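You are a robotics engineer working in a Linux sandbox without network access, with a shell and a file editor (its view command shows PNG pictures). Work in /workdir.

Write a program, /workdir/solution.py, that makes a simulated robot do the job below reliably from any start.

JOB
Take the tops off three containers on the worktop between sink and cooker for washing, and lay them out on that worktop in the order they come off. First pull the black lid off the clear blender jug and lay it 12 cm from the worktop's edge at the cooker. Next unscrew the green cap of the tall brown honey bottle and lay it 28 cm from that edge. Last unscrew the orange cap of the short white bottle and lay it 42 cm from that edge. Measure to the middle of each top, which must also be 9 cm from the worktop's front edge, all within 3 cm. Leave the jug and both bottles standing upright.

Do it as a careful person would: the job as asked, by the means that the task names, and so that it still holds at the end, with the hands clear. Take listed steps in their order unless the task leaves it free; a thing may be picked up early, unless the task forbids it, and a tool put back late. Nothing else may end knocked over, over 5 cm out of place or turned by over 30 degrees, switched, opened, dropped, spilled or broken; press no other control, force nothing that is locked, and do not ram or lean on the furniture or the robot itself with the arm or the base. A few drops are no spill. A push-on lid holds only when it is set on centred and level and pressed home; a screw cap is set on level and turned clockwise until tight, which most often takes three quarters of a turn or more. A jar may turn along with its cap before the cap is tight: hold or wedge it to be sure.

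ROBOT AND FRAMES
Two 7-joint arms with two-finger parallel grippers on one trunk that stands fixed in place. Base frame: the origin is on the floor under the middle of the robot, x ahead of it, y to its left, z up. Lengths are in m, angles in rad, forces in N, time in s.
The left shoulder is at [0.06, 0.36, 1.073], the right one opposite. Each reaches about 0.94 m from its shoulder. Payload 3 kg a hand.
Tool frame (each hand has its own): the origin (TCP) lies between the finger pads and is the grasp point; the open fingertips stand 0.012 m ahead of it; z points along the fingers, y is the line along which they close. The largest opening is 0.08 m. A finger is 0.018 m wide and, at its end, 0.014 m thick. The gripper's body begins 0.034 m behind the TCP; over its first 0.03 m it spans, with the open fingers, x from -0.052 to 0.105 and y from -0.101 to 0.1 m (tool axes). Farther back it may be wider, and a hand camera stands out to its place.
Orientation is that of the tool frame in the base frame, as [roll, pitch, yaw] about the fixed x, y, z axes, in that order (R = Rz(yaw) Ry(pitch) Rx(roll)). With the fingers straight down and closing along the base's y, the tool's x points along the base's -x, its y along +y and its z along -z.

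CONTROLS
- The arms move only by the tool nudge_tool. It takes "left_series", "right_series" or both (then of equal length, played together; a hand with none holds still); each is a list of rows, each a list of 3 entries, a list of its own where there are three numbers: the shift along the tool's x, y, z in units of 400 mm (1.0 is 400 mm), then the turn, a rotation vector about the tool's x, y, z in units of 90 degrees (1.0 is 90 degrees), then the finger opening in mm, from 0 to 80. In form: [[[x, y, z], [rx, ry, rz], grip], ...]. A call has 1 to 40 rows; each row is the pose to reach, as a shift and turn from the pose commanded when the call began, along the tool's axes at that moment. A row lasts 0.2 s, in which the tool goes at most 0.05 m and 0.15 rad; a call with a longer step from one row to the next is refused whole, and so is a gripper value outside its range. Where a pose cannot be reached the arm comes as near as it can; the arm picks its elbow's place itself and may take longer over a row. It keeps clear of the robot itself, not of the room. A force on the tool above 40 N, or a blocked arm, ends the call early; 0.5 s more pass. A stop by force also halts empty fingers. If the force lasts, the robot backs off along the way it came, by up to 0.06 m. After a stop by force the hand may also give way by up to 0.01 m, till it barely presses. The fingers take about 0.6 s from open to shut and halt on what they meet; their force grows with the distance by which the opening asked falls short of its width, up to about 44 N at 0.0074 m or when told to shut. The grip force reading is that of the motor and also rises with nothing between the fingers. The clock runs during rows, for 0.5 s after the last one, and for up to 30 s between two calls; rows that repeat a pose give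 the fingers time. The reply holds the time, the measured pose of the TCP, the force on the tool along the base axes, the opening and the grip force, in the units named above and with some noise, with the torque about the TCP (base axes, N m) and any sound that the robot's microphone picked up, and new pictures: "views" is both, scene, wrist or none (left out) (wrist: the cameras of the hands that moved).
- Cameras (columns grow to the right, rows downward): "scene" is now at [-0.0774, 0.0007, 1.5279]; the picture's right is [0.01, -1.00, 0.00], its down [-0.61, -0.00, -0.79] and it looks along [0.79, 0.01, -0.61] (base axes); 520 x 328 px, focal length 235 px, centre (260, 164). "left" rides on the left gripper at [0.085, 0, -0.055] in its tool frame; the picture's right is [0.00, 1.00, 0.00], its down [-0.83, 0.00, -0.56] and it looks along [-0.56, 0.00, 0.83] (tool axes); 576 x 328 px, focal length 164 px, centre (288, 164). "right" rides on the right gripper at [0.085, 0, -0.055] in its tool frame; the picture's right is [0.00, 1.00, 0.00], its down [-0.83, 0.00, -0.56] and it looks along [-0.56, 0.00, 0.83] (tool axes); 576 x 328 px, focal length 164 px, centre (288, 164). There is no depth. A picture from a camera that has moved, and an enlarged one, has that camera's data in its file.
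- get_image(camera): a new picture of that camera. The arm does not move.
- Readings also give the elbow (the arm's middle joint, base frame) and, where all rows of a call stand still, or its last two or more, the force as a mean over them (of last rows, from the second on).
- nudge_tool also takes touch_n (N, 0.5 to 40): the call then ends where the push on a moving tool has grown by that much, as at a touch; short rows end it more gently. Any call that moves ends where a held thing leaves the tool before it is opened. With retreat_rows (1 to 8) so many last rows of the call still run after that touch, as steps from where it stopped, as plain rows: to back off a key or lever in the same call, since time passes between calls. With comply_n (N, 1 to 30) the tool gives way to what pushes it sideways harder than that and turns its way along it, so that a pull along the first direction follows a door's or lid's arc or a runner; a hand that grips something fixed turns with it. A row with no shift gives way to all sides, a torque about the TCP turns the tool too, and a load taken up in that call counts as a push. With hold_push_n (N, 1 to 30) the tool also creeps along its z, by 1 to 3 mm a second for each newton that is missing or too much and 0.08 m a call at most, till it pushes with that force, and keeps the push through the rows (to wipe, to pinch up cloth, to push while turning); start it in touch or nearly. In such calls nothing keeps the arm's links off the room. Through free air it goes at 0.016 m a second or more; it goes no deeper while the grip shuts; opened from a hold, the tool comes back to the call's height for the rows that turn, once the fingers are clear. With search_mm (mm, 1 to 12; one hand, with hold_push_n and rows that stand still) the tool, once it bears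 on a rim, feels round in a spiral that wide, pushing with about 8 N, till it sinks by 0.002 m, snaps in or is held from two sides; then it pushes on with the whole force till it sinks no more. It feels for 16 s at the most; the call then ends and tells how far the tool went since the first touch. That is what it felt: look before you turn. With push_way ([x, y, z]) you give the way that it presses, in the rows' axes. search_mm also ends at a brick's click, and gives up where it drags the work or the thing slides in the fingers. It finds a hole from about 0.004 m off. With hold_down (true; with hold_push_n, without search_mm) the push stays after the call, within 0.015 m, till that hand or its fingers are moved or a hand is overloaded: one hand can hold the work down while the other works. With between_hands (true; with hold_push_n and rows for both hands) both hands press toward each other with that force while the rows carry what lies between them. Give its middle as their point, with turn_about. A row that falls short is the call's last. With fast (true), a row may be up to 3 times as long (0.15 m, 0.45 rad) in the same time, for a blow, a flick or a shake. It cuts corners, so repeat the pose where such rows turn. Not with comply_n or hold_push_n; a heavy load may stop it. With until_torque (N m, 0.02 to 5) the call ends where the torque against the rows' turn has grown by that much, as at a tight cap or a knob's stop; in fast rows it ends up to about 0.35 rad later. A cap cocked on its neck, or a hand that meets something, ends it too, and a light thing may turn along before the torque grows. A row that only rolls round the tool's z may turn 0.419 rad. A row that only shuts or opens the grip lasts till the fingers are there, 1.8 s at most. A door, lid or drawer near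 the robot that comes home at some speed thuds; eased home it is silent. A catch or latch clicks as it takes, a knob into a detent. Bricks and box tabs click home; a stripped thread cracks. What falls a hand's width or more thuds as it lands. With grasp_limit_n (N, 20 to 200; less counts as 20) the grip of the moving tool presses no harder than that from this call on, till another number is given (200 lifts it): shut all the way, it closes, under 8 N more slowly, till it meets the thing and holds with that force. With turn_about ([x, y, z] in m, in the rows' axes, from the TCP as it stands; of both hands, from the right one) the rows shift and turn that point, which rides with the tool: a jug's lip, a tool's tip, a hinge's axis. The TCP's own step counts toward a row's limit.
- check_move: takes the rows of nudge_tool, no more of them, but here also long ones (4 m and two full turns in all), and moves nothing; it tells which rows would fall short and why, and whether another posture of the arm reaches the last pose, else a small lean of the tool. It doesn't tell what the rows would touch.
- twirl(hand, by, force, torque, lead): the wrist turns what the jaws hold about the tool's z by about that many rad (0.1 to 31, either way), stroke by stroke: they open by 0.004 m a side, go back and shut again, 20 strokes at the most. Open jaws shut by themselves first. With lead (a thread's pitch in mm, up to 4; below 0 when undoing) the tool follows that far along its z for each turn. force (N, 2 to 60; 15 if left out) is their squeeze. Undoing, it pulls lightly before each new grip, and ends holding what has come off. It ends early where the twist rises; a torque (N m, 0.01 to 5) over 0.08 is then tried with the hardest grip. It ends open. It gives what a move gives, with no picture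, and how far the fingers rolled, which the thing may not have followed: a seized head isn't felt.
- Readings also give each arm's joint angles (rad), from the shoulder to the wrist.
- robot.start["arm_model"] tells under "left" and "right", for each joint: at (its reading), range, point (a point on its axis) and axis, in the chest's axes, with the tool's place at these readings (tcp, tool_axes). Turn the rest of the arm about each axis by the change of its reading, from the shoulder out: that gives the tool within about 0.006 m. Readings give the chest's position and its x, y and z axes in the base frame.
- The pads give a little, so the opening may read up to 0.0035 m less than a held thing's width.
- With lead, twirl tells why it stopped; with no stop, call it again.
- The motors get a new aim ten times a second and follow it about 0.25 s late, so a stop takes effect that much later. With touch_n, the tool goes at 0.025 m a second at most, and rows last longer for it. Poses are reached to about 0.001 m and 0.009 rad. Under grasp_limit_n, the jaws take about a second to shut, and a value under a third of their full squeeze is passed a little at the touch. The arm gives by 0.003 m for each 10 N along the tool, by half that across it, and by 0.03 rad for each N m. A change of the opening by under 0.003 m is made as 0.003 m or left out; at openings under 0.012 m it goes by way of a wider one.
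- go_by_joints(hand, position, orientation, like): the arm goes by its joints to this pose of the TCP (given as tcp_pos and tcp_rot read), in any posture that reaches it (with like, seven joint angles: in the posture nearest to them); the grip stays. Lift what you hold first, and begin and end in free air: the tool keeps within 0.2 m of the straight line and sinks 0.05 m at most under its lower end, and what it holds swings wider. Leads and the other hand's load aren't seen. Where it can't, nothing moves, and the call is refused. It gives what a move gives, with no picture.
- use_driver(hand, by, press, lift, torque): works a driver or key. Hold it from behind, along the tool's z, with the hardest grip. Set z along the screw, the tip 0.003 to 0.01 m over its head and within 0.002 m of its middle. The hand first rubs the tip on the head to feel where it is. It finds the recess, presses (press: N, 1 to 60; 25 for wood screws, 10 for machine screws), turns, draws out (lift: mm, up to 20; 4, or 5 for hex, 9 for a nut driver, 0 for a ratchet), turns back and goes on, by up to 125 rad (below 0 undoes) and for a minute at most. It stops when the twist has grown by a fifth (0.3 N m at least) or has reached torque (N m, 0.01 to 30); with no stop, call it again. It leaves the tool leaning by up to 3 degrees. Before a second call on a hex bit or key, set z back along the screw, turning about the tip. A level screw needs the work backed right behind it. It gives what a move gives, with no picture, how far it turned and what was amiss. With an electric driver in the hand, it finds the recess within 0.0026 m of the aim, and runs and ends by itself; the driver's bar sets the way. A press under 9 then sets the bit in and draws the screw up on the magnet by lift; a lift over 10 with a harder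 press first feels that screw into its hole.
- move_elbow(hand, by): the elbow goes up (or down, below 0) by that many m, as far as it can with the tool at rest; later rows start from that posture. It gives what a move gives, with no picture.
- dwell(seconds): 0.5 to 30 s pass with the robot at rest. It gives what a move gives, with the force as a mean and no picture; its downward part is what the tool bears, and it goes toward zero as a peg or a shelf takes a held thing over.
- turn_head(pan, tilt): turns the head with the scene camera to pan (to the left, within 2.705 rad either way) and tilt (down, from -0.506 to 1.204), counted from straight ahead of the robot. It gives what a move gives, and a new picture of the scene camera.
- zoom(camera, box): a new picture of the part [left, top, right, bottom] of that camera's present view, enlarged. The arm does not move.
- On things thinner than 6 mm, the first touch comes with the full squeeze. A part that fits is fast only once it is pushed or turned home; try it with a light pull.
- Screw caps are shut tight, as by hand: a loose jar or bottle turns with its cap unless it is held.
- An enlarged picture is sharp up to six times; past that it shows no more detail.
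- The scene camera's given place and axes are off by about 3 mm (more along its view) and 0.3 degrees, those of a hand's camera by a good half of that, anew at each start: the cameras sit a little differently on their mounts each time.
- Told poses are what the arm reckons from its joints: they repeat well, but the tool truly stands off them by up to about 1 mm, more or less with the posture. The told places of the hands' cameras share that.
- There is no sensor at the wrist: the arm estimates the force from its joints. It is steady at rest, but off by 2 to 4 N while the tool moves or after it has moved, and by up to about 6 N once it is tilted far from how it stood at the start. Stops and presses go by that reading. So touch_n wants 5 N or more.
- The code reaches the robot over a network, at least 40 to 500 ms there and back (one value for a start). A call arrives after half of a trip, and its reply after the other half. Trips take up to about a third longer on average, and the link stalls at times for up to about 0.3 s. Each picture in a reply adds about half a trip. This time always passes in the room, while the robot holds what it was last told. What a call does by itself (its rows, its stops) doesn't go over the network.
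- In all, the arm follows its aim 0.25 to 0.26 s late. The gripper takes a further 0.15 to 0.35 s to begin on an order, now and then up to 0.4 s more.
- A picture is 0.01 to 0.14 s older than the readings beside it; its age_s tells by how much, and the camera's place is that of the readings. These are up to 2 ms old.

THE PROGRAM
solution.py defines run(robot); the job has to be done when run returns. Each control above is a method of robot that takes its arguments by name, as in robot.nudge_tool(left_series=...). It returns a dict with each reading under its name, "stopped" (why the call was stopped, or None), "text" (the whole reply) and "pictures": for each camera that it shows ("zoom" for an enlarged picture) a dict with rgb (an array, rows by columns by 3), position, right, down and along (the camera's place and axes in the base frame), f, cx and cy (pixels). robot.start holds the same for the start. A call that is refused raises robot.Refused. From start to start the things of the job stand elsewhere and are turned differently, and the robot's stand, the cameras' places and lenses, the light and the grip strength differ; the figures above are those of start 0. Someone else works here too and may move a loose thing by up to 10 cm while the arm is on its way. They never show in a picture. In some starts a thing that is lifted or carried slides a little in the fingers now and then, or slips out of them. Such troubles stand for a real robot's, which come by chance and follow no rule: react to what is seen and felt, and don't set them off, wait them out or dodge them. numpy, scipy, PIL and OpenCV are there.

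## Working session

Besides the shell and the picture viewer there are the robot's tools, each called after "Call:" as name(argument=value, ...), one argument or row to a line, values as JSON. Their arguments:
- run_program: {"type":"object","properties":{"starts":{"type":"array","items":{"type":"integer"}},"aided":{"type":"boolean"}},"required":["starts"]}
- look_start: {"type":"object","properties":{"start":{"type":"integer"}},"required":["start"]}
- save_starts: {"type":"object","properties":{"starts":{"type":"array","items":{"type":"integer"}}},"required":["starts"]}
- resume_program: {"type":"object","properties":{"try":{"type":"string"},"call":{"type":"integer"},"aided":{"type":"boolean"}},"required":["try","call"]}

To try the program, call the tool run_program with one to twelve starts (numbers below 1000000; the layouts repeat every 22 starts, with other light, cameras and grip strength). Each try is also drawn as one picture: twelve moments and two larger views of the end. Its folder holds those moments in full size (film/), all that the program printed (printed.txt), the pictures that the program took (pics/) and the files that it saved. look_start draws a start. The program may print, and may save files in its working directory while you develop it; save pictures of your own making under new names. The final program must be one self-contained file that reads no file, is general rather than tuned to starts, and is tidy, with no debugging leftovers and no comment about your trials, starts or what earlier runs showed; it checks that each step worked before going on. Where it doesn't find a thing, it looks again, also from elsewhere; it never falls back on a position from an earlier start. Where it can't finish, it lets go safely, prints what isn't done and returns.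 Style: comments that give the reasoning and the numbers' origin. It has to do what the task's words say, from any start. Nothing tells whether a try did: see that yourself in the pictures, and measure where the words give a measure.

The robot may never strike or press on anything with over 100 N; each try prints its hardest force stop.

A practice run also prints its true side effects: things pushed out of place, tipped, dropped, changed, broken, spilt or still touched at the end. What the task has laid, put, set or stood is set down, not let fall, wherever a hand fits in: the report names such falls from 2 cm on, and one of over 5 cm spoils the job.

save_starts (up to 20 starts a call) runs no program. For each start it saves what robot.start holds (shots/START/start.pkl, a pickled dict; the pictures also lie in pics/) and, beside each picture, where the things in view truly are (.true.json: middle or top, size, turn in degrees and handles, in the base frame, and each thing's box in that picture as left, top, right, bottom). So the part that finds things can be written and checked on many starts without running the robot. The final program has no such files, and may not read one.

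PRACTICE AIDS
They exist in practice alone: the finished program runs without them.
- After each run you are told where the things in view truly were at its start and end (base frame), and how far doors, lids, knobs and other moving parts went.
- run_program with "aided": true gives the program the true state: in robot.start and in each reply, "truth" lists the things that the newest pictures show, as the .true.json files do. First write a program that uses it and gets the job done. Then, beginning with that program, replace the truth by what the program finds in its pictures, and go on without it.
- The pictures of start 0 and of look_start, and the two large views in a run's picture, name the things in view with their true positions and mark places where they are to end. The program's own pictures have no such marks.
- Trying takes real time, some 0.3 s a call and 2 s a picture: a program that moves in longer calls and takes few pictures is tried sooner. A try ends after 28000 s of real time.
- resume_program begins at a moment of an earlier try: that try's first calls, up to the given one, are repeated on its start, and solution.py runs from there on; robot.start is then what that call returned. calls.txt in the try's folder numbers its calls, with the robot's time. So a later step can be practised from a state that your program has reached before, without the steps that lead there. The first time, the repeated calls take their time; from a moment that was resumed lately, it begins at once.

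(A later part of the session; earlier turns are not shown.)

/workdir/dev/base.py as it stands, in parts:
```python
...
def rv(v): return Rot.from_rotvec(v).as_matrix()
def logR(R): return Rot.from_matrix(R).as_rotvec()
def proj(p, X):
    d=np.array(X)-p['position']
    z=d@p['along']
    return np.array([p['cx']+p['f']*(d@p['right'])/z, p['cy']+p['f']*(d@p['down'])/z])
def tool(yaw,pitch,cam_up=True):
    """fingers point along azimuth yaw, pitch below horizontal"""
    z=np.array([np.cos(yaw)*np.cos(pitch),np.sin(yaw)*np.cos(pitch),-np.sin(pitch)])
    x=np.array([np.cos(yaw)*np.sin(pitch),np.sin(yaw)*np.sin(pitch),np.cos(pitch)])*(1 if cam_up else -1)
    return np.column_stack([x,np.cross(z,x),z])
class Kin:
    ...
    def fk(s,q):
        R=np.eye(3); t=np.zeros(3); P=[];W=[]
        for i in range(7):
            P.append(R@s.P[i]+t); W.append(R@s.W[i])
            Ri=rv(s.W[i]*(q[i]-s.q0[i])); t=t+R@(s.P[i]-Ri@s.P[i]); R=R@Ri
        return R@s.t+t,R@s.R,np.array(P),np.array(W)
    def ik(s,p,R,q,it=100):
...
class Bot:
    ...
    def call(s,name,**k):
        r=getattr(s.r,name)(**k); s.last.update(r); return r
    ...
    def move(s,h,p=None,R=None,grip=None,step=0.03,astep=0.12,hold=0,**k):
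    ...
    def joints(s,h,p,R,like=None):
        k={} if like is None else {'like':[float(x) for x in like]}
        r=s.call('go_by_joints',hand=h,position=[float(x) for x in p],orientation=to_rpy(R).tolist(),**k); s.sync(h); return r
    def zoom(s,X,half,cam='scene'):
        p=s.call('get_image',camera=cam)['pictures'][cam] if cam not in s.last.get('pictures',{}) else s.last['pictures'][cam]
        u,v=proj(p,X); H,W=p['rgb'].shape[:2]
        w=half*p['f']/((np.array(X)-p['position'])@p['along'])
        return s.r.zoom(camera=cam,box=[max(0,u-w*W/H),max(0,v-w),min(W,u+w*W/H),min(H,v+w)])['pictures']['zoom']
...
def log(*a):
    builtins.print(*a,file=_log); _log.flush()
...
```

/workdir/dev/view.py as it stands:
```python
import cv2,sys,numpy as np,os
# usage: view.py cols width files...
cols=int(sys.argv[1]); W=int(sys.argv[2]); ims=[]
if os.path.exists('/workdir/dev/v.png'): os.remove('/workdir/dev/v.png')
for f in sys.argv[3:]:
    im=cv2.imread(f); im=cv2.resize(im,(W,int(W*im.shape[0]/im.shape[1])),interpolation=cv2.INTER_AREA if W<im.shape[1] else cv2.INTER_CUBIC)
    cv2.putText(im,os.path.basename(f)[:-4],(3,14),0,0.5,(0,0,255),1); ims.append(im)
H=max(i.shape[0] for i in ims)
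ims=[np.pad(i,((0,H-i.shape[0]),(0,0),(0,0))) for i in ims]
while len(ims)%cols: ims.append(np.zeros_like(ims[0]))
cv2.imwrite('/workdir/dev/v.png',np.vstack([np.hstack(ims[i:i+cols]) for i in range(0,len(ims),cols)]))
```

```bash
cd /workdir; R=$(ls -d runs/* | tail -1); sed -e 's/left_mean force: \[[^]]*\]//; s/right_mean force: \[[^]]*\]//' $R/log.txt; ls $R/pics/ | grep png| tr '\n' ' '
```

```text
[start] l t=5.2 p=0.6199 0.2598 1.2803 r=-3.14 -0.61 -0.18 F=0.1 -0.4 -1.3 M=0.05 -0.11 0.03 w=0.0799 g=0.1 q=0.25 -0.30 -0.07 2.09 -0.04 0.74 -3.12 
[pre] l t=8.3 p=0.7902 0.3388 1.1375 r=3.14 -0.69 -0.70 F=-0.4 1.9 -1.0 M=-0.24 -0.05 -0.15 w=0.0799 g=0.1 q=2.06 -0.75 -1.83 1.70 -0.42 0.66 -3.65 
[pre] l t=9.7 p=0.8399 0.2991 1.0601 r=3.14 -0.69 -0.70 F=0.1 0.9 -1.1 M=-0.11 0.02 -0.16 w=0.0799 g=0.1 q=2.28 -0.99 -1.92 1.54 -0.72 0.63 -3.50 
[at] l t=11.0 p=0.8691 0.2743 1.0137 r=3.14 -0.69 -0.70 F=1.5 1.2 -2.6 M=-0.23 -0.08 -0.18 w=0.0799 g=0.0 q=2.41 -1.12 -1.97 1.40 -0.82 0.62 -3.47 
[shut] l t=13.0 p=0.8690 0.2744 1.0135 r=3.14 -0.69 -0.70 F=1.5 1.3 -2.6 M=-0.23 -0.08 -0.18 w=0.0349 g=38.8 q=2.41 -1.12 -1.97 1.40 -0.82 0.62 -3.47   
[lift] l t=14.8 p=0.8691 0.2743 1.0264 r=3.14 -0.69 -0.70 F=-0.7 0.2 -3.3 M=-0.20 -0.21 -0.07 w=0.0349 g=38.7 q=2.41 -1.11 -1.95 1.40 -0.81 0.64 -3.47   
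[carried] l t=17.1 p=0.7189 0.2708 1.0259 r=3.14 -0.69 -0.69 F=2.6 0.7 -2.3 M=-0.30 0.19 -0.06 w=0.0349 g=39.7 q=1.98 -0.85 -1.81 2.06 -0.90 0.39 -3.24 
[carried] l t=19.8 p=0.6592 0.1397 1.0266 r=3.14 -0.69 -0.70 F=-0.3 1.3 -1.9 M=-0.04 -0.01 -0.11 w=0.0349 g=39.5 q=2.18 -0.59 -1.88 2.19 -0.94 0.21 -2.90   
[down] l t=21.8 p=0.6594 0.1400 1.0150 r=3.14 -0.69 -0.69 F=-1.1 1.5 -1.7 M=-0.15 -0.03 0.06 w=0.0349 g=39.0 q=2.22 -0.59 -1.93 2.19 -0.96 0.18 -2.88   
[up] l t=24.1 p=0.6592 0.1402 1.0749 r=3.14 -0.69 -0.70 F=1.4 -1.5 -0.9 M=0.20 -0.01 0.08 w=0.0699 g=0.0 q=2.05 -0.61 -1.69 2.17 -0.87 0.34 -2.96 
     sweetener bottle [0.661, 0.14, 0.958] 19.0 0
     sweetener bottle cap [0.661, 0.14, 1.011] 19.0 0
[over] l t=26.7 p=0.6595 0.1400 1.0739 r=-3.14 0.01 0.18 F=-0.5 0.8 -0.3 M=-0.05 0.03 -0.06 w=0.0699 g=0.0 q=2.56 -0.55 -1.99 1.67 -0.52 1.28 -2.29 
[start] r t=30.4 p=0.4859 0.1098 1.0063 r=-0.65 -1.57 -2.31 F=2.5 -3.0 -2.9 M=0.38 -0.70 0.71 w=0.0799 g=0.0 q=1.15 0.29 -0.11 2.25 -2.17 1.17 -0.47 
[pre] r t=31.7 p=0.5758 0.1246 0.9577 r=-0.74 -1.57 -2.23 F=0.9 -2.8 -2.6 M=0.21 -0.63 0.64 w=0.0799 g=0.2 q=1.05 0.54 -0.15 1.99 -2.27 1.09 -0.40 
[at] r t=33.5 p=0.6553 0.1376 0.9565 r=2.24 -1.57 1.07 F=1.8 -2.0 -1.4 M=0.16 -0.46 0.43 w=0.0799 g=0.1 q=0.95 0.69 -0.17 1.72 -2.31 0.95 -0.43 
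[shut] r t=35.2 p=0.6551 0.1376 0.9576 r=2.45 -1.57 0.86 F=1.2 -1.6 -1.8 M=0.26 -0.46 0.38 w=0.0503 g=39.3 q=0.95 0.69 -0.17 1.72 -2.31 0.95 -0.43   
[at] l t=36.9 p=0.6591 0.1401 1.0171 r=-3.14 0.00 0.18 F=0.8 0.5 0.0 M=-0.09 0.14 0.10 w=0.0498 g=0.0 q=2.57 -0.59 -2.04 1.75 -0.58 1.17 -2.26 
     sweetener bottle [0.661, 0.138, 0.958] 19.0 0
     sweetener bottle cap [0.661, 0.138, 1.012] 19.0 0
[turn] l t=38.3 p=0.6590 0.1398 1.0176 r=-3.14 0.01 0.62 F=0.3 0.1 -0.3 M=0.00 0.18 0.05 w=0.0498 g=0.2 q=2.62 -0.55 -2.11 1.75 -0.51 1.14 -1.85 
[] r t=38.3 p=0.6551 0.1375 0.9576 r=2.41 -1.57 0.91 F=1.5 -1.7 -1.9 M=0.25 -0.42 0.38 w=0.0503 g=38.9 q=0.95 0.69 -0.17 1.72 -2.31 0.95 -0.43 
[turn] l t=40.7 p=0.6589 0.1395 1.0178 r=-3.14 0.01 -0.26 F=0.7 1.4 -2.1 M=-0.04 0.14 0.06 w=0.0498 g=0.1 q=2.53 -0.67 -1.96 1.74 -0.66 1.21 -2.65 
[] r t=40.7 p=0.6550 0.1375 0.9576 r=-0.84 -1.57 -2.13 F=1.3 -1.8 -2.0 M=0.25 -0.41 0.39 w=0.0503 g=38.7 q=0.95 0.69 -0.17 1.72 -2.31 0.95 -0.43 
[twirl] l t=55.8 p=0.6593 0.1376 1.0185 r=-3.14 0.01 0.61 F=0.0 0.4 -1.0 M=-0.08 0.09 -0.01 w=0.0538 g=0.0 q=2.48 -0.79 -1.84 1.72 -0.79 1.28 -1.71  fingers rolled: -0.873 strokes: 2  
[twirl] l t=63.0 p=0.6600 0.1385 1.0195 r=3.14 -0.00 0.61 F=-0.7 0.5 0.3 M=0.01 -0.11 -0.04 w=0.0538 g=0.1 q=2.45 -0.84 -1.78 1.72 -0.85 1.31 -1.68  fingers rolled: -0.873 strokes: 1  
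[twirl] l t=70.4 p=0.6603 0.1386 1.0194 r=3.14 0.00 0.61 F=1.4 -0.5 -1.2 M=0.23 0.08 -0.05 w=0.0538 g=0.1 q=2.45 -0.86 -1.77 1.71 -0.87 1.33 -1.67  fingers rolled: -0.873 strokes: 1  
[twirl] l t=77.6 p=0.6601 0.1379 1.0195 r=-3.14 -0.01 0.61 F=-0.4 0.0 -1.3 M=0.02 -0.20 0.08 w=0.0536 g=0.1 q=2.45 -0.86 -1.77 1.71 -0.88 1.33 -1.67  fingers rolled: -0.873 strokes: 1  
[twirl] l t=85.0 p=0.6604 0.1381 1.0206 r=3.14 0.00 0.61 F=-0.6 -0.5 0.0 M=0.09 0.02 0.07 w=0.0536 g=0.0 q=2.45 -0.87 -1.76 1.71 -0.88 1.33 -1.67  fingers rolled: -0.873 strokes: 1  
[twirl] l t=92.2 p=0.6598 0.1388 1.0205 r=-3.14 -0.00 0.61 F=0.3 -1.7 0.0 M=0.22 -0.07 -0.01 w=0.0535 g=0.1 q=2.45 -0.87 -1.76 1.72 -0.88 1.33 -1.67  fingers rolled: -0.873 strokes: 1  
[twirl] l t=99.4 p=0.6602 0.1393 1.0213 r=3.14 0.00 0.61 F=1.0 1.0 0.4 M=-0.12 0.07 0.05 w=0.0535 g=0.1 q=2.44 -0.87 -1.75 1.71 -0.88 1.34 -1.67  fingers rolled: -0.873 strokes: 1  
[twirl] l t=106.6 p=0.6601 0.1394 1.0213 r=3.14 0.00 0.61 F=-0.6 -1.6 -1.4 M=0.18 -0.17 -0.02 w=0.0535 g=0.0 q=2.44 -0.87 -1.75 1.71 -0.88 1.34 -1.67  fingers rolled: -0.873 strokes: 1  
[twirl] l t=113.8 p=0.6602 0.1393 1.0214 r=3.14 -0.00 0.61 F=1.0 1.1 -1.4 M=-0.18 0.15 0.06 w=0.0533 g=0.1 q=2.44 -0.87 -1.75 1.72 -0.89 1.34 -1.67  fingers rolled: -0.873 strokes: 1  
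[twirl] l t=121.0 p=0.6604 0.1392 1.0225 r=3.14 0.00 0.60 F=0.0 0.5 -0.5 M=-0.06 -0.02 -0.03 w=0.0535 g=0.1 q=2.44 -0.87 -1.75 1.71 -0.88 1.35 -1.67  fingers rolled: -0.873 strokes: 1  
[twirl] l t=128.3 p=0.6599 0.1392 1.0224 r=3.14 -0.00 0.61 F=1.0 0.8 2.3 M=-0.02 0.09 0.04 w=0.0538 g=0.0 q=2.44 -0.87 -1.75 1.71 -0.89 1.34 -1.66  fingers rolled: -0.873 strokes: 1  
[twirl] l t=135.5 p=0.6603 0.1387 1.0226 r=-3.14 0.00 0.61 F=-0.8 0.1 -2.0 M=-0.12 -0.05 0.10 w=0.0538 g=0.1 q=2.45 -0.88 -1.75 1.70 -0.89 1.35 -1.67  fingers rolled: -0.873 strokes: 1  
[lifted] l t=137.0 p=0.6601 0.1402 1.0687 r=-3.14 0.00 0.61 F=0.8 0.3 -0.7 M=0.04 0.07 0.08 w=0.0343 g=38.7 q=2.44 -0.84 -1.70 1.65 -0.84 1.43 -1.70 
     sweetener bottle [0.661, 0.138, 0.958] 21.0 1
     sweetener bottle cap [0.661, 0.141, 1.054] -100.0 2
[low] l t=140.4 p=0.6604 0.2998 0.9309 r=-3.14 0.00 0.61 F=-0.3 0.0 -1.9 M=0.07 -0.04 0.00 w=0.0343 g=38.7 q=2.11 -0.95 -1.80 1.93 -1.02 1.19 -1.82 
[touch] l t=141.6 p=0.6601 0.3004 0.9233 r=-3.14 0.00 0.61 F=0.3 0.4 1.1 M=0.03 -0.05 0.09 w=0.0343 g=38.1 q=2.12 -0.95 -1.81 1.93 -1.03 1.18 -1.82 stopped in row 1 (left hand): the force on the tool changed by as much as was asked; the commanded pose now lies on the row's line, as far along as the tool got stopped in row 1 (left hand): the force on the tool changed by as much as was asked; the commanded pose now lies on the row's line, as far along as the tool got
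     sweetener bottle [0.661, 0.138, 0.958] 21.0 1
     sweetener bottle cap [0.661, 0.301, 0.908] -100.0 0
[pre] r t=147.1 p=0.5766 0.1239 0.9579 r=-0.76 -1.57 -2.20 F=1.1 -1.7 -4.6 M=0.26 -0.77 0.51 w=0.0799 g=0.1 q=1.04 0.54 -0.14 1.99 -2.27 1.09 -0.40 
[pre] r t=148.6 p=0.4587 0.1040 0.9571 r=-0.70 -1.57 -2.26 F=2.3 -3.5 -1.9 M=0.13 -0.54 0.78 w=0.0799 g=0.0 q=1.16 0.36 -0.06 2.29 -2.15 1.27 -0.39 
[pre] l t=151.7 p=0.6305 0.1640 1.0579 r=-3.13 -0.70 -0.71 F=1.2 1.6 -1.2 M=-0.13 0.09 -0.07 w=0.0703 g=0.0 q=1.92 -1.12 -1.49 2.24 -1.47 0.70 -2.68 
[at] l t=153.1 p=0.6595 0.1388 1.0124 r=-3.13 -0.70 -0.70 F=0.6 1.7 -0.1 M=-0.08 0.08 -0.08 w=0.0703 g=0.1 q=2.08 -1.13 -1.64 2.13 -1.57 0.64 -2.62 
[shut] l t=154.5 p=0.6600 0.1395 1.0146 r=-3.13 -0.70 -0.70 F=2.1 0.4 3.9 M=-0.12 0.03 -0.01 w=0.0298 g=38.7 q=2.08 -1.13 -1.64 2.13 -1.56 0.64 -2.63   
[lift] l t=156.2 p=0.6600 0.1398 1.0247 r=-3.13 -0.70 -0.70 F=0.2 0.7 -2.9 M=-0.01 -0.16 -0.07 w=0.0298 g=38.9 q=2.07 -1.12 -1.62 2.13 -1.54 0.65 -2.64   
     sweetener bottle [0.659, 0.141, 0.968] 20.0 0
     sweetener bottle cap [0.661, 0.301, 0.908] -100.0 0
000_left.png 000_right.png 000_scene.png 004_left.png 005_left.png 015_left.png 015_scene.png 019_right.png 020_right.png 022_left.png 022_scene.png 061_left.png 061_scene.png 066_left.png 066_scene.png 069_right.png 070_zoom.png 072_left.png 073_left.png 076_left.png 076_scene.png 
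```

```bash
cd /workdir; cat > dev/t3.py <<'E'
import sys,re; sys.path.insert(0,'/workdir/dev')
from base import *
import pickle
np.set_printoptions(precision=2,suppress=True,linewidth=200)
st=pickle.load(open('shots/4/start.pkl','rb')); K={'l':Kin(st,'left'),'r':Kin(st,'right')}
def sim(K,q,q1,n=40,lam=1e-4,wr=0.3):
    p0,R0,_,_=K.fk(q); p1,R1,_,_=K.fk(q1); w=logR(R0.T@R1); q=q.copy()
    for i in range(1,n+1):
        p=p0+(p1-p0)*i/n; R=R0@rv(w*i/n)
        for _ in range(3):
            t,Rq,P,W=K.fk(q); e=np.r_[p-t,wr*logR(R@Rq.T)]; J=np.vstack([np.cross(W,t-P).T,wr*W.T])
            dq=J.T@np.linalg.solve(J@J.T+lam*np.eye(6),e)
            bad=(q+dq<K.lim[:,0])|(q+dq>K.lim[:,1])
            if bad.any():
                J=J*~bad; dq=J.T@np.linalg.solve(J@J.T+lam*np.eye(6),e)
            q=q+dq
    return q
for run in ('006','007'):
    last={}
    for l in open(f'runs/{run}_start4/log.txt'):
        m=re.match(r'\[(\w*)\] (\w) .* q=((?:-?\d\.\d\d ?){7})',l)
        if not m: continue
        q=np.array(m[3].split(),float); h=m[2]
        if h in last and np.abs(q-last[h]).max()>0.15 and m[1]!='twirl':
            qs=sim(K[h],last[h],q); print(h,m[1].ljust(8),q,'err',qs-q,'wrist %.3f'%np.linalg.norm(K[h].fk(q)[2][4]-K[h].fk(qs)[2][4]))
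        last[h]=q
E
python3 dev/t3.py; R=runs/007_start4/pics; python3 dev/view.py 3 480 $R/022_left.png $R/061_left.png $R/066_left.png $R/069_right.png $R/070_zoom.png $R/072_left.png
```

```text
l pre      [ 0.27  0.44 -0.04  1.5   0.03  0.5  -3.15] err [ 0.01  0.   -0.01 -0.    0.01  0.   -0.01] wrist 0.001
l at       [ 0.25  0.61 -0.03  1.35  0.02  0.48 -3.15] err [ 0.01  0.   -0.01 -0.    0.01  0.   -0.01] wrist 0.001
l carried  [ 0.53  0.07 -0.11  2.11 -0.4   0.3  -2.6 ] err [ 0.05  0.   -0.05  0.    0.01 -0.   -0.01] wrist 0.001
r pre      [ 1.04  0.41 -0.17  2.12 -2.22  1.12 -0.43] err [ 0.  0. -0. -0.  0. -0.  0.] wrist 0.000
r at       [ 0.97  0.56 -0.22  1.89 -2.27  0.98 -0.44] err [-0.02 -0.    0.02  0.   -0.    0.01 -0.01] wrist 0.000
l over     [ 0.56  0.33 -0.14  1.42  0.04  1.39 -2.64] err [-0.06 -0.    0.07  0.   -0.02 -0.    0.01] wrist 0.001
l pre      [ 2.06 -0.75 -1.83  1.7  -0.42  0.66 -3.65] err [-0. -0.  0. -0. -0.  0.  0.] wrist 0.000
l pre      [ 2.28 -0.99 -1.92  1.54 -0.72  0.63 -3.5 ] err [ 0.08  0.15 -0.16  0.02  0.29 -0.08 -0.15] wrist 0.013
l carried  [ 1.98 -0.85 -1.81  2.06 -0.9   0.39 -3.24] err [ 0.    0.01 -0.    0.    0.02 -0.01 -0.01] wrist 0.001
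l carried  [ 2.18 -0.59 -1.88  2.19 -0.94  0.21 -2.9 ] err [-0.01 -0.01  0.01 -0.   -0.03  0.01  0.02] wrist 0.002
l up       [ 2.05 -0.61 -1.69  2.17 -0.87  0.34 -2.96] err [ 0.    0.01 -0.    0.    0.01 -0.01 -0.01] wrist 0.001
l over     [ 2.56 -0.55 -1.99  1.67 -0.52  1.28 -2.29] err [ 0.01  0.01 -0.01  0.    0.01 -0.   -0.01] wrist 0.000
r pre      [ 1.05  0.54 -0.15  1.99 -2.27  1.09 -0.4 ] err [ 0.01  0.   -0.01 -0.    0.   -0.    0.  ] wrist 0.000
r at       [ 0.95  0.69 -0.17  1.72 -2.31  0.95 -0.43] err [ 0.  0. -0. -0.  0. -0.  0.] wrist 0.000
l turn     [ 2.62 -0.55 -2.11  1.75 -0.51  1.14 -1.85] err [ 0.  0. -0.  0.  0. -0. -0.] wrist 0.000
l turn     [ 2.53 -0.67 -1.96  1.74 -0.66  1.21 -2.65] err [ 0.01  0.01 -0.01  0.    0.01 -0.01 -0.01] wrist 0.001
l low      [ 2.11 -0.95 -1.8   1.93 -1.02  1.19 -1.82] err [ 0.    0.01 -0.    0.    0.01 -0.   -0.  ] wrist 0.000
r pre      [ 1.04  0.54 -0.14  1.99 -2.27  1.09 -0.4 ] err [ 0.  0. -0. -0.  0. -0.  0.] wrist 0.000
r pre      [ 1.16  0.36 -0.06  2.29 -2.15  1.27 -0.39] err [ 0.01  0.   -0.01 -0.    0.   -0.    0.  ] wrist 0.000
l pre      [ 1.92 -1.12 -1.49  2.24 -1.47  0.7  -2.68] err [-0.    0.03 -0.01  0.    0.02 -0.03 -0.  ] wrist 0.000
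l at       [ 2.08 -1.13 -1.64  2.13 -1.57  0.64 -2.62] err [-0.   -0.01  0.    0.   -0.01  0.01 -0.  ] wrist 0.000
```

View /workdir/dev/v.png

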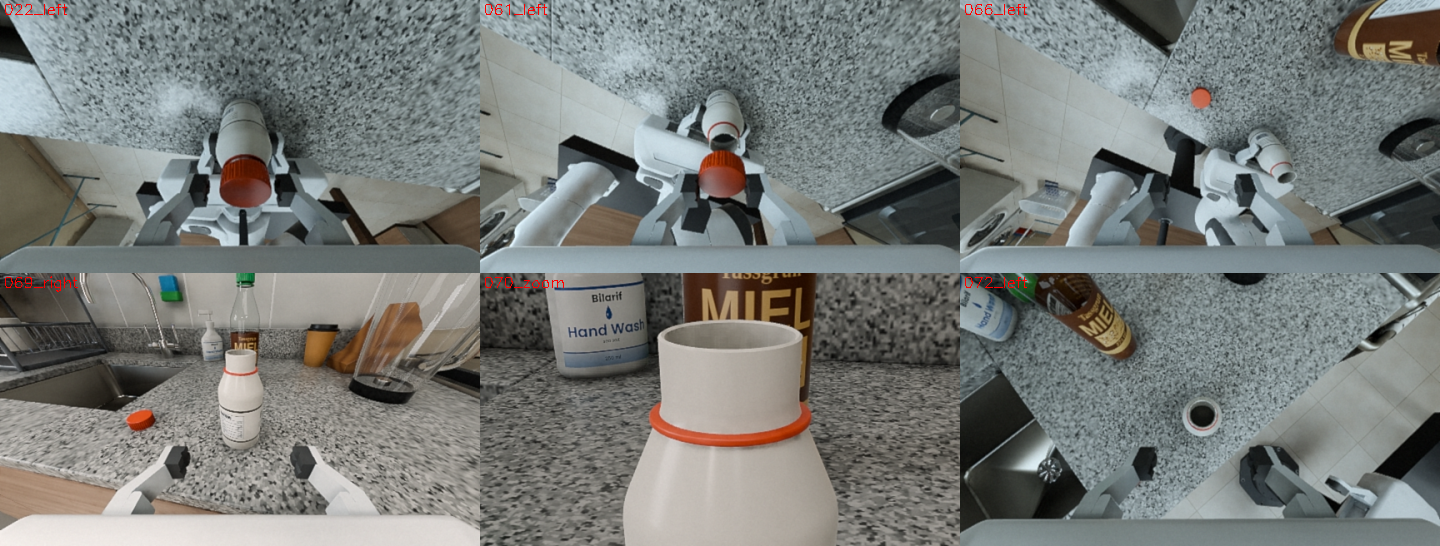

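```bash
cd /workdir; cat > solution.py <<'E'
import sys; sys.path.insert(0,'/workdir/dev')
from base import *
import warnings,pickle; warnings.simplefilter('ignore')
def run(robot):
    b=Bot(robot); out={}
    T={t['name']:t for t in robot.start['truth']}
    KL=Kin(robot.start,'left'); KR=Kin(robot.start,'right')
    def keep(tag,r,cam):
        out[tag]=r['pictures'][cam]
        for t in r.get('truth',[]): T[t['name']]=t
        out[tag]['truth']=dict(T)
    for h,K,p,yaw in (('right',KR,[0.45,-0.40,1.33],0.3),('left',KL,[0.45,0.55,1.33],-0.0)):
        R=tool(yaw,np.radians(40)); b.joints(h,p,R,K.ik(np.array(p),R,[0.0,-0.3,0,2.0,0,0.7,-3.0]))
    keep('scene',b.call('turn_head',pan=0.0,tilt=0.55),'scene')
    keep('scenez',robot.zoom(camera='scene',box=[130,82,390,246]),'zoom')
    keep('over1',b.move('left',[0.45,0.12,1.33],tool(-0.3,np.radians(35)),step=0.05,views='wrist'),'left')
    for n in ('honey bottle cap','sweetener bottle cap'):
        c=np.array(T[n]['centre']); yaw=np.arctan2(c[1]-0.36,c[0]-0.06); R=tool(yaw,np.radians(50))
        p=c-0.13*np.array([np.cos(yaw),np.sin(yaw),0]); p[2]=1.25
        keep(n[:5],b.move('left',p,R,step=0.05,views='wrist'),'left')
    b.move('left',[0.45,0.55,1.33],tool(0,np.radians(40)),step=0.05)
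    c=np.array(T['blender lid']['centre']); yaw=np.arctan2(c[1]+0.36,c[0]-0.06); R=tool(yaw,np.radians(45))
    p=c-0.15*np.array([np.cos(yaw),np.sin(yaw),0]); p[2]=1.27
    keep('lid1',b.move('right',p,R,step=0.05,views='wrist'),'right')
    c[2]=1.16
    keep('lid2',b.move('right',c-0.06*R[:,2],R,step=0.05,views='wrist'),'right')
    pickle.dump(out,open('data.pkl','wb'))
E
```

```text
(no output)
```

Call:
run_program(
  starts=[0,1,3,5,7,8,10,11],
  aided=true,
)

```text
start 0: the program ran to its end; ended at 26 s after 10 calls; force stops 0; side effects: none; picture: runs/008_start0/film.png
truly, at the start (base frame, m): blender lid middle [0.9, -0.024, 1.14], turned -105.0 degrees; sink worktop top [0.83, 0.07, 0.9], turned -90.0 degrees; honey bottle middle [0.699, 0.356, 1.006], turned 164.0 degrees; honey bottle cap middle [0.699, 0.356, 1.108], turned 164.0 degrees; sweetener bottle middle [0.827, 0.277, 0.958], turned 19.0 degrees; sweetener bottle cap middle [0.827, 0.277, 1.011], turned 19.0 degrees
truly, at the end (base frame, m): blender lid middle [0.9, -0.024, 1.14], turned -105.0 degrees; sink worktop top [0.83, 0.07, 0.9], turned -90.0 degrees; honey bottle middle [0.699, 0.356, 1.006], turned 164.0 degrees; honey bottle cap middle [0.699, 0.356, 1.108], turned 164.0 degrees; sweetener bottle middle [0.827, 0.277, 0.958], turned 19.0 degrees; sweetener bottle cap middle [0.827, 0.277, 1.011], turned 19.0 degrees; blender jug middle [0.9, -0.051, 1.015], turned -90.0 degrees; wooden block middle [1.086, -0.079, 0.987], turned -75.0 degrees; travel cup lid middle [1.11, 0.061, 1.014], turned -90.0 degrees; travel cup middle [1.11, 0.061, 0.954], turned -90.0 degrees

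start 1: the program ran to its end; ended at 27 s after 10 calls; force stops 0; side effects: none; picture: runs/008_start1/film.png
truly, at the start (base frame, m): blender lid middle [0.85, -0.205, 1.14], turned -105.0 degrees; sink worktop top [0.78, -0.03, 0.9], turned -90.0 degrees; honey bottle middle [0.881, 0.181, 1.006], turned 95.0 degrees; honey bottle cap middle [0.881, 0.181, 1.108], turned 95.0 degrees; sweetener bottle middle [0.703, 0.123, 0.958], turned -110.0 degrees; sweetener bottle cap middle [0.703, 0.123, 1.011], turned -110.0 degrees; blender jug middle [0.85, -0.232, 1.015], turned -90.0 degrees
truly, at the end (base frame, m): blender lid middle [0.85, -0.205, 1.14], turned -105.0 degrees; sink worktop top [0.78, -0.03, 0.9], turned -90.0 degrees; honey bottle middle [0.881, 0.181, 1.006], turned 95.0 degrees; honey bottle cap middle [0.881, 0.181, 1.108], turned 95.0 degrees; sweetener bottle middle [0.703, 0.123, 0.958], turned -110.0 degrees; sweetener bottle cap middle [0.703, 0.123, 1.011], turned -110.0 degrees; blender jug middle [0.85, -0.232, 1.015], turned -90.0 degrees; wooden block middle [1.036, -0.26, 0.987], turned -75.0 degrees; travel cup lid middle [1.06, -0.12, 1.014], turned -90.0 degrees; travel cup middle [1.06, -0.12, 0.954], turned -90.0 degrees
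truly, parts that move: soap dispenser pump slides from 0 (shut) to 13 (open) mm: -0 at the start, -0 to -0 on the way, -0 at the end

start 3: the program ran to its end; ended at 28 s after 10 calls; force stops 0; side effects: none; picture: runs/008_start3/film.png
truly, at the start (base frame, m): blender lid middle [0.8, -0.132, 1.14], turned -105.0 degrees; sink worktop top [0.73, 0.02, 0.9], turned -90.0 degrees; honey bottle middle [0.599, 0.264, 1.006], turned -126.0 degrees; honey bottle cap middle [0.599, 0.264, 1.108], turned -126.0 degrees; sweetener bottle middle [0.845, 0.103, 0.958], turned 179.0 degrees; sweetener bottle cap middle [0.845, 0.103, 1.011], turned 179.0 degrees
truly, at the end (base frame, m): blender lid middle [0.8, -0.132, 1.14], turned -105.0 degrees; sink worktop top [0.73, 0.02, 0.9], turned -90.0 degrees; honey bottle middle [0.599, 0.264, 1.006], turned -126.0 degrees; honey bottle cap middle [0.599, 0.264, 1.108], turned -126.0 degrees; sweetener bottle middle [0.845, 0.103, 0.958], turned 179.0 degrees; sweetener bottle cap middle [0.845, 0.103, 1.011], turned 179.0 degrees; blender jug middle [0.8, -0.159, 1.015], turned -90.0 degrees; wooden block middle [0.986, -0.187, 0.987], turned -75.0 degrees; travel cup lid middle [1.01, -0.047, 1.014], turned -90.0 degrees; travel cup middle [1.01, -0.047, 0.954], turned -90.0 degrees
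truly, parts that move: soap dispenser pump slides from 0 (shut) to 13 (open) mm: -0 at the start, -0 to -0 on the way, -0 at the end

start 5: the program ran to its end; ended at 31 s after 10 calls; force stops 0; side effects: none; picture: runs/008_start5/film.png
truly, at the start (base frame, m): blender lid middle [0.9, -0.21, 1.14], turned -105.0 degrees; sink worktop top [0.83, -0.03, 0.9], turned -90.0 degrees; honey bottle middle [0.803, -0.078, 1.006], turned -110.0 degrees; honey bottle cap middle [0.803, -0.078, 1.108], turned -110.0 degrees; sweetener bottle middle [0.755, 0.094, 0.958], turned 3.0 degrees; sweetener bottle cap middle [0.755, 0.094, 1.011], turned 3.0 degrees
truly, at the end (base frame, m): blender lid middle [0.9, -0.21, 1.14], turned -105.0 degrees; sink worktop top [0.83, -0.03, 0.9], turned -90.0 degrees; honey bottle middle [0.803, -0.078, 1.006], turned -110.0 degrees; honey bottle cap middle [0.803, -0.078, 1.108], turned -110.0 degrees; sweetener bottle middle [0.755, 0.094, 0.958], turned 3.0 degrees; sweetener bottle cap middle [0.755, 0.094, 1.011], turned 3.0 degrees; blender jug middle [0.9, -0.237, 1.015], turned -90.0 degrees; travel cup lid middle [1.11, -0.125, 1.014], turned -90.0 degrees; wooden block middle [1.086, -0.265, 0.987], turned -75.0 degrees; travel cup middle [1.11, -0.125, 0.954], turned -90.0 degrees

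start 7: the program ran to its end; ended at 26 s after 10 calls; force stops 0; side effects: none; picture: runs/008_start7/film.png
truly, at the start (base frame, m): blender lid middle [0.9, -0.101, 1.14], turned -105.0 degrees; sink worktop top [0.83, 0.02, 0.9], turned -90.0 degrees; honey bottle middle [0.782, 0.166, 1.006], turned 45.0 degrees; honey bottle cap middle [0.782, 0.166, 1.108], turned 45.0 degrees; sweetener bottle middle [0.825, 0.302, 0.958], turned -60.0 degrees; sweetener bottle cap middle [0.825, 0.302, 1.011], turned -60.0 degrees
truly, at the end (base frame, m): blender lid middle [0.9, -0.101, 1.14], turned -105.0 degrees; sink worktop top [0.83, 0.02, 0.9], turned -90.0 degrees; honey bottle middle [0.782, 0.166, 1.006], turned 45.0 degrees; honey bottle cap middle [0.782, 0.166, 1.108], turned 45.0 degrees; sweetener bottle middle [0.825, 0.302, 0.958], turned -60.0 degrees; sweetener bottle cap middle [0.825, 0.302, 1.011], turned -60.0 degrees; blender jug middle [0.9, -0.128, 1.015], turned -90.0 degrees; wooden block middle [1.086, -0.156, 0.987], turned -75.0 degrees; travel cup lid middle [1.11, -0.016, 1.014], turned -90.0 degrees; travel cup middle [1.11, -0.016, 0.954], turned -90.0 degrees
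truly, parts that move: hood low speed key slides from 0 (shut) to 2 (open) mm: -0 at the start, -0 to -0 on the way, -0 at the end

start 8: the program ran to its end; ended at 26 s after 10 calls; force stops 0; side effects: none; picture: runs/008_start8/film.png
truly, at the start (base frame, m): blender lid middle [0.85, -0.175, 1.14], turned -105.0 degrees; sink worktop top [0.78, -0.03, 0.9], turned -90.0 degrees; honey bottle middle [0.896, -0.044, 1.006], turned -20.0 degrees; honey bottle cap middle [0.896, -0.044, 1.108], turned -20.0 degrees; sweetener bottle middle [0.939, 0.285, 0.958], turned 7.0 degrees; sweetener bottle cap middle [0.939, 0.285, 1.011], turned 7.0 degrees
truly, at the end (base frame, m): blender lid middle [0.85, -0.175, 1.14], turned -105.0 degrees; sink worktop top [0.78, -0.03, 0.9], turned -90.0 degrees; honey bottle middle [0.896, -0.044, 1.006], turned -20.0 degrees; honey bottle cap middle [0.896, -0.044, 1.108], turned -20.0 degrees; sweetener bottle middle [0.939, 0.285, 0.958], turned 7.0 degrees; sweetener bottle cap middle [0.939, 0.285, 1.011], turned 7.0 degrees; blender jug middle [0.85, -0.202, 1.015], turned -90.0 degrees; wooden block middle [1.036, -0.23, 0.987], turned -75.0 degrees; travel cup lid middle [1.06, -0.09, 1.014], turned -90.0 degrees; travel cup middle [1.06, -0.09, 0.954], turned -90.0 degrees
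truly, parts that move: soap dispenser pump slides from 0 (shut) to 13 (open) mm: -0 at the start, -0 to -0 on the way, -0 at the end; cold tap turns from 0 (shut) to 70 (open) degrees: 0 at the start, 0 to 0 on the way, 0 at the end

start 10: the program ran to its end; ended at 30 s after 10 calls; force stops 0; side effects: none; picture: runs/008_start10/film.png
truly, at the start (base frame, m): blender lid middle [0.85, -0.139, 1.14], turned -105.0 degrees; sink worktop top [0.78, 0.02, 0.9], turned -90.0 degrees; honey bottle middle [0.96, 0.257, 1.006], turned 54.0 degrees; honey bottle cap middle [0.96, 0.257, 1.108], turned 54.0 degrees; sweetener bottle middle [0.869, 0.012, 0.958], turned -109.0 degrees; sweetener bottle cap middle [0.869, 0.012, 1.011], turned -109.0 degrees; blender jug middle [0.85, -0.166, 1.015], turned -90.0 degrees
truly, at the end (base frame, m): blender lid middle [0.85, -0.139, 1.14], turned -105.0 degrees; sink worktop top [0.78, 0.02, 0.9], turned -90.0 degrees; honey bottle middle [0.96, 0.257, 1.006], turned 54.0 degrees; honey bottle cap middle [0.96, 0.257, 1.108], turned 54.0 degrees; sweetener bottle middle [0.869, 0.012, 0.958], turned -109.0 degrees; sweetener bottle cap middle [0.869, 0.012, 1.011], turned -109.0 degrees; blender jug middle [0.85, -0.166, 1.015], turned -90.0 degrees; wooden block middle [1.036, -0.194, 0.987], turned -75.0 degrees; travel cup lid middle [1.06, -0.054, 1.014], turned -90.0 degrees; travel cup middle [1.06, -0.054, 0.954], turned -90.0 degrees
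truly, parts that move: soap dispenser pump slides from 0 (shut) to 13 (open) mm: -0 at the start, -0 to -0 on the way, -0 at the end; cold tap turns from 0 (shut) to 70 (open) degrees: 0 at the start, 0 to 0 on the way, 0 at the end

start 11: the program ran to its end; ended at 27 s after 10 calls; force stops 0; side effects: none; picture: runs/008_start11/film.png
truly, at the start (base frame, m): blender lid middle [0.9, -0.096, 1.14], turned -105.0 degrees; sink worktop top [0.83, 0.02, 0.9], turned -90.0 degrees; honey bottle middle [0.955, 0.224, 1.006], turned 176.0 degrees; honey bottle cap middle [0.955, 0.224, 1.108], turned 176.0 degrees; sweetener bottle middle [0.645, 0.18, 0.958], turned -96.0 degrees; sweetener bottle cap middle [0.645, 0.18, 1.011], turned -96.0 degrees
truly, at the end (base frame, m): blender lid middle [0.9, -0.096, 1.14], turned -105.0 degrees; sink worktop top [0.83, 0.02, 0.9], turned -90.0 degrees; honey bottle middle [0.955, 0.224, 1.006], turned 176.0 degrees; honey bottle cap middle [0.955, 0.224, 1.108], turned 176.0 degrees; sweetener bottle middle [0.645, 0.18, 0.958], turned -96.0 degrees; sweetener bottle cap middle [0.645, 0.18, 1.011], turned -96.0 degrees; blender jug middle [0.9, -0.123, 1.015], turned -90.0 degrees; wooden block middle [1.086, -0.151, 0.987], turned -75.0 degrees; travel cup lid middle [1.11, -0.011, 1.014], turned -90.0 degrees; travel cup middle [1.11, -0.011, 0.954], turned -90.0 degrees
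truly, parts that move: soap dispenser pump slides from 0 (shut) to 13 (open) mm: -0 at the start, -0 to -0 on the way, -0 at the end
```

```bash
cd /workdir; python3 - <<'E'
import pickle,cv2,os
os.makedirs('dev/p',exist_ok=True)
for s in (8,11):
    d=pickle.load(open(f'runs/008_start{s}/data.pkl','rb'))
    for k,p in d.items(): cv2.imwrite(f'dev/p/{s}_{k}.png',p['rgb'][:,:,::-1])
E
python3 dev/view.py 3 520 dev/p/8_{scenez,over1,honey,sweet,lid1,lid2}.png dev/p/11_{scenez,over1,lid2}.png
```

```text
(no output)
```

View /workdir/dev/v.png

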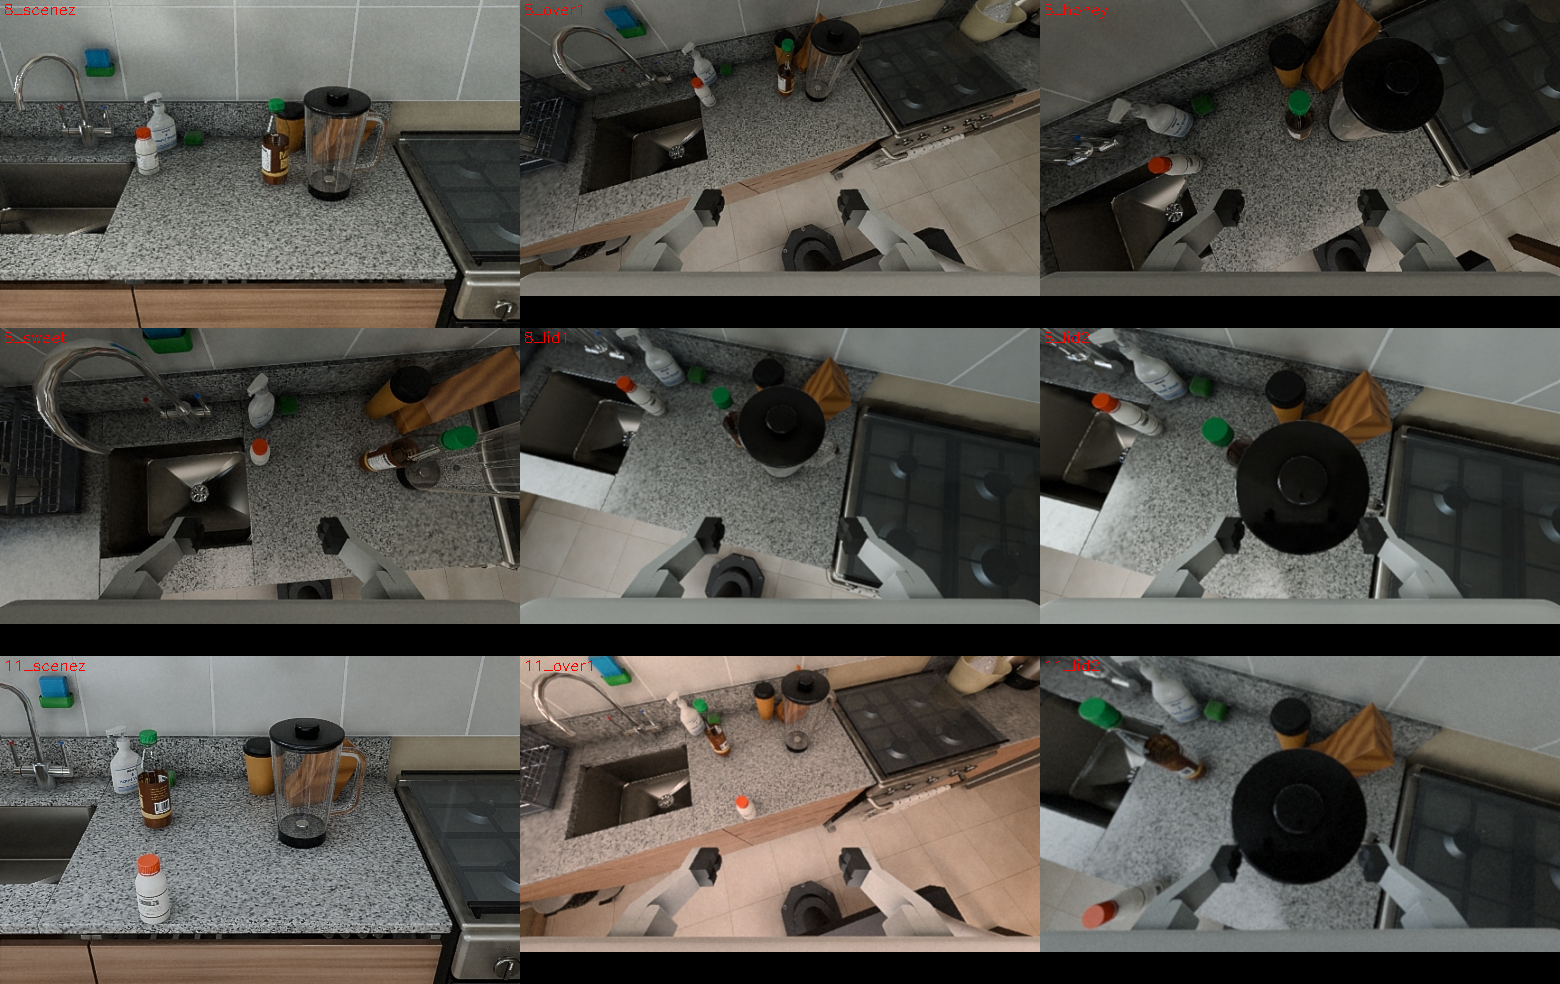

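```bash
cd /workdir; cat > dev/t4.py <<'E'
import sys; sys.path.insert(0,'/workdir/dev')
from base import *
import pickle,cv2,glob
np.set_printoptions(precision=0,suppress=True,linewidth=220)
def sample(p,X):
    d=X-p['position']; z=d@p['along']
    u=p['cx']+p['f']*(d@p['right'])/z; v=p['cy']+p['f']*(d@p['down'])/z
    return cv2.remap(p['rgb'],(u-0.5).astype('f4'),(v-0.5).astype('f4'),cv2.INTER_LINEAR)
for s in (0,3,8,11):
    d=pickle.load(open(f'runs/008_start{s}/data.pkl','rb'))
    for k in ('scenez','over1'):
        p=d[k]; top=d['lid2']['truth']['sink worktop']['top']; fx,ey=top[0]-0.21,top[1]-0.36
        a=np.arange(-0.064,0.017,0.004); b=np.arange(0.03,0.4,0.002)
        A,B=np.meshgrid(a,b); im=sample(p,np.dstack([fx+A,ey+B,0*A+0.9])).mean(2)
        print(s,k[:5],'F',np.median(im,0))
        b=np.arange(0.02,0.25,0.002); A,B=np.meshgrid(a,b); im=sample(p,np.dstack([fx+B,ey+A,0*A+0.9])).mean(2)
        print(s,k[:5],'E',np.median(im,0))
print(a*1000)
col={}
for f in glob.glob('runs/008_*/data.pkl'):
    d=pickle.load(open(f,'rb')); T=d['lid2']['truth']; top=T['sink worktop']['top']; fx,ey=top[0]-0.21,top[1]-0.36
    for k,p in d.items():
        rgb=p['rgb'].astype(float); g=rgb.mean(2); m=(g>50)&(g<235)
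        ratio=np.median(rgb[m]/g[m][:,None],0); lev=np.median(g)
        for n,X in (('green',np.array(T['honey bottle cap']['centre'])+[0,0,.006]),('orange',np.array(T['sweetener bottle cap']['centre'])+[0,0,.006]),('soap',np.array([fx+0.5,ey+0.565,0.92])),('cup',np.array(T['travel cup']['centre'])+[-0.03,0,0])):
            u,v=proj(p,X).astype(int)
            if 3<u<rgb.shape[1]-3 and 3<v<210:
                c=rgb[v-1:v+2,u-1:u+2].reshape(-1,3).mean(0)/ratio
                h=cv2.cvtColor(c.astype('f4')[None,None]/255,cv2.COLOR_RGB2HSV)[0,0]
                if h[1]>0.35: col.setdefault(n,[]).append([h[0],h[1]*100,c.max()/lev*100])
for n,v in col.items(): print(n,len(v),np.percentile(v,[0,5,50,95,100],axis=0).T.tolist().__repr__()[:0],*np.percentile(v,[0,5,50,95,100],axis=0).T)
E
python3 dev/t4.py
```

```text
0 scene F [121. 120. 125.  61.  62.  62.  35.  27.  25.  59. 145. 150. 146. 152. 165. 172. 151. 151. 149. 152. 151.]
0 scene E [ 67.  55.  56.  56.  55.  52.  67.  66.  70.  74.  77.  91.  93.  62.  22.  20.  28. 128. 130. 130. 137.]
0 over1 F [126. 130. 131. 130. 125. 118. 123. 133. 132. 133. 134. 133. 134. 140. 142. 150. 161. 160. 153. 148. 148.]
0 over1 E [ 49.  49.  43.  37.  42.  54.  60.  61.  63.  73.  90. 104.  99.  72.  49.  57.  91. 119. 130. 133. 131.]
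3 scene F [115. 132. 138. 135. 137. 122. 124.  97.  58.  56.  52.  32.  35. 125. 156. 153. 157. 172. 161. 150. 150.]
3 scene E [ 57.  56.  56.  54.  58.  59.  64.  66.  71.  79. 100.  86.  61.  17.  13.  65. 130. 130. 132. 131. 127.]
3 over1 F [152. 153. 148. 149. 148. 146. 139. 114. 105.  93.  97.  97. 110. 121. 112. 125. 128. 142. 147. 132. 131.]
3 over1 E [ 42.  46.  45.  23.  11.  28.  50.  51.  51.  53.  55.  79. 119. 116.  65.  39.  22.  62. 109. 111. 111.]
8 scene F [115. 111.  98. 102.  81.  44.  47.  43.  15.  10.  63. 130. 127. 127. 131. 157. 146. 141. 138. 136. 137.]
8 scene E [ 53.  47.  43.  44.  45.  44.  42.  39.  49.  52.  54.  58.  63.  83.  78.  55.  26.   3.  51. 118. 115.]
8 over1 F [ 97.  96.  94.  94.  84.  85.  95.  98.  95.  74. 101.  99.  98.  98.  95. 103. 116. 109. 101. 101.  96.]
8 over1 E [ 38.  21.   8.   7.  13.  33.  33.  31.  31.  30.  38.  77. 109.  55.  34.  14.  20.  74.  85.  82.  80.]
11 scene F [116. 106. 100. 125.  46.  48.  47.  20.  12.  14.  27. 140. 132. 132. 132. 138. 153. 140. 139. 134. 138.]
11 scene E [ 60.  59.  48.  51.  50.  50.  45.  48.  51.  56.  59.  63.  66.  87.  73.  52.   5.  14.  63. 123. 120.]
11 over1 F [124. 125. 126. 123. 117. 107. 121. 130. 125. 125. 129. 123. 125. 132. 129. 139. 156. 155. 146. 144. 143.]
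11 over1 E [ 50.  48.  29.  17.  32.  55.  59.  55.  53.  60.  83. 111. 110.  76.  47.  33.  70. 121. 134. 132. 131.]
[-64. -60. -56. -52. -48. -44. -40. -36. -32. -28. -24. -20. -16. -12.  -8.  -4.   0.   4.   8.  12.  16.]
green 47  [138. 142. 148. 150. 150.] [43. 64. 88. 99. 99.] [ 76.  92. 105. 127. 135.]
orange 49  [ 6.  8. 16. 19. 20.] [ 38.  51.  88.  99. 100.] [133. 149. 169. 199. 222.]
soap 52  [ 67. 102. 121. 127. 148.] [35. 39. 61. 77. 94.] [33. 48. 67. 95. 98.]
cup 43  [30. 31. 32. 35. 68.] [58. 66. 72. 81. 85.] [ 74.  75. 125. 141. 160.]
```

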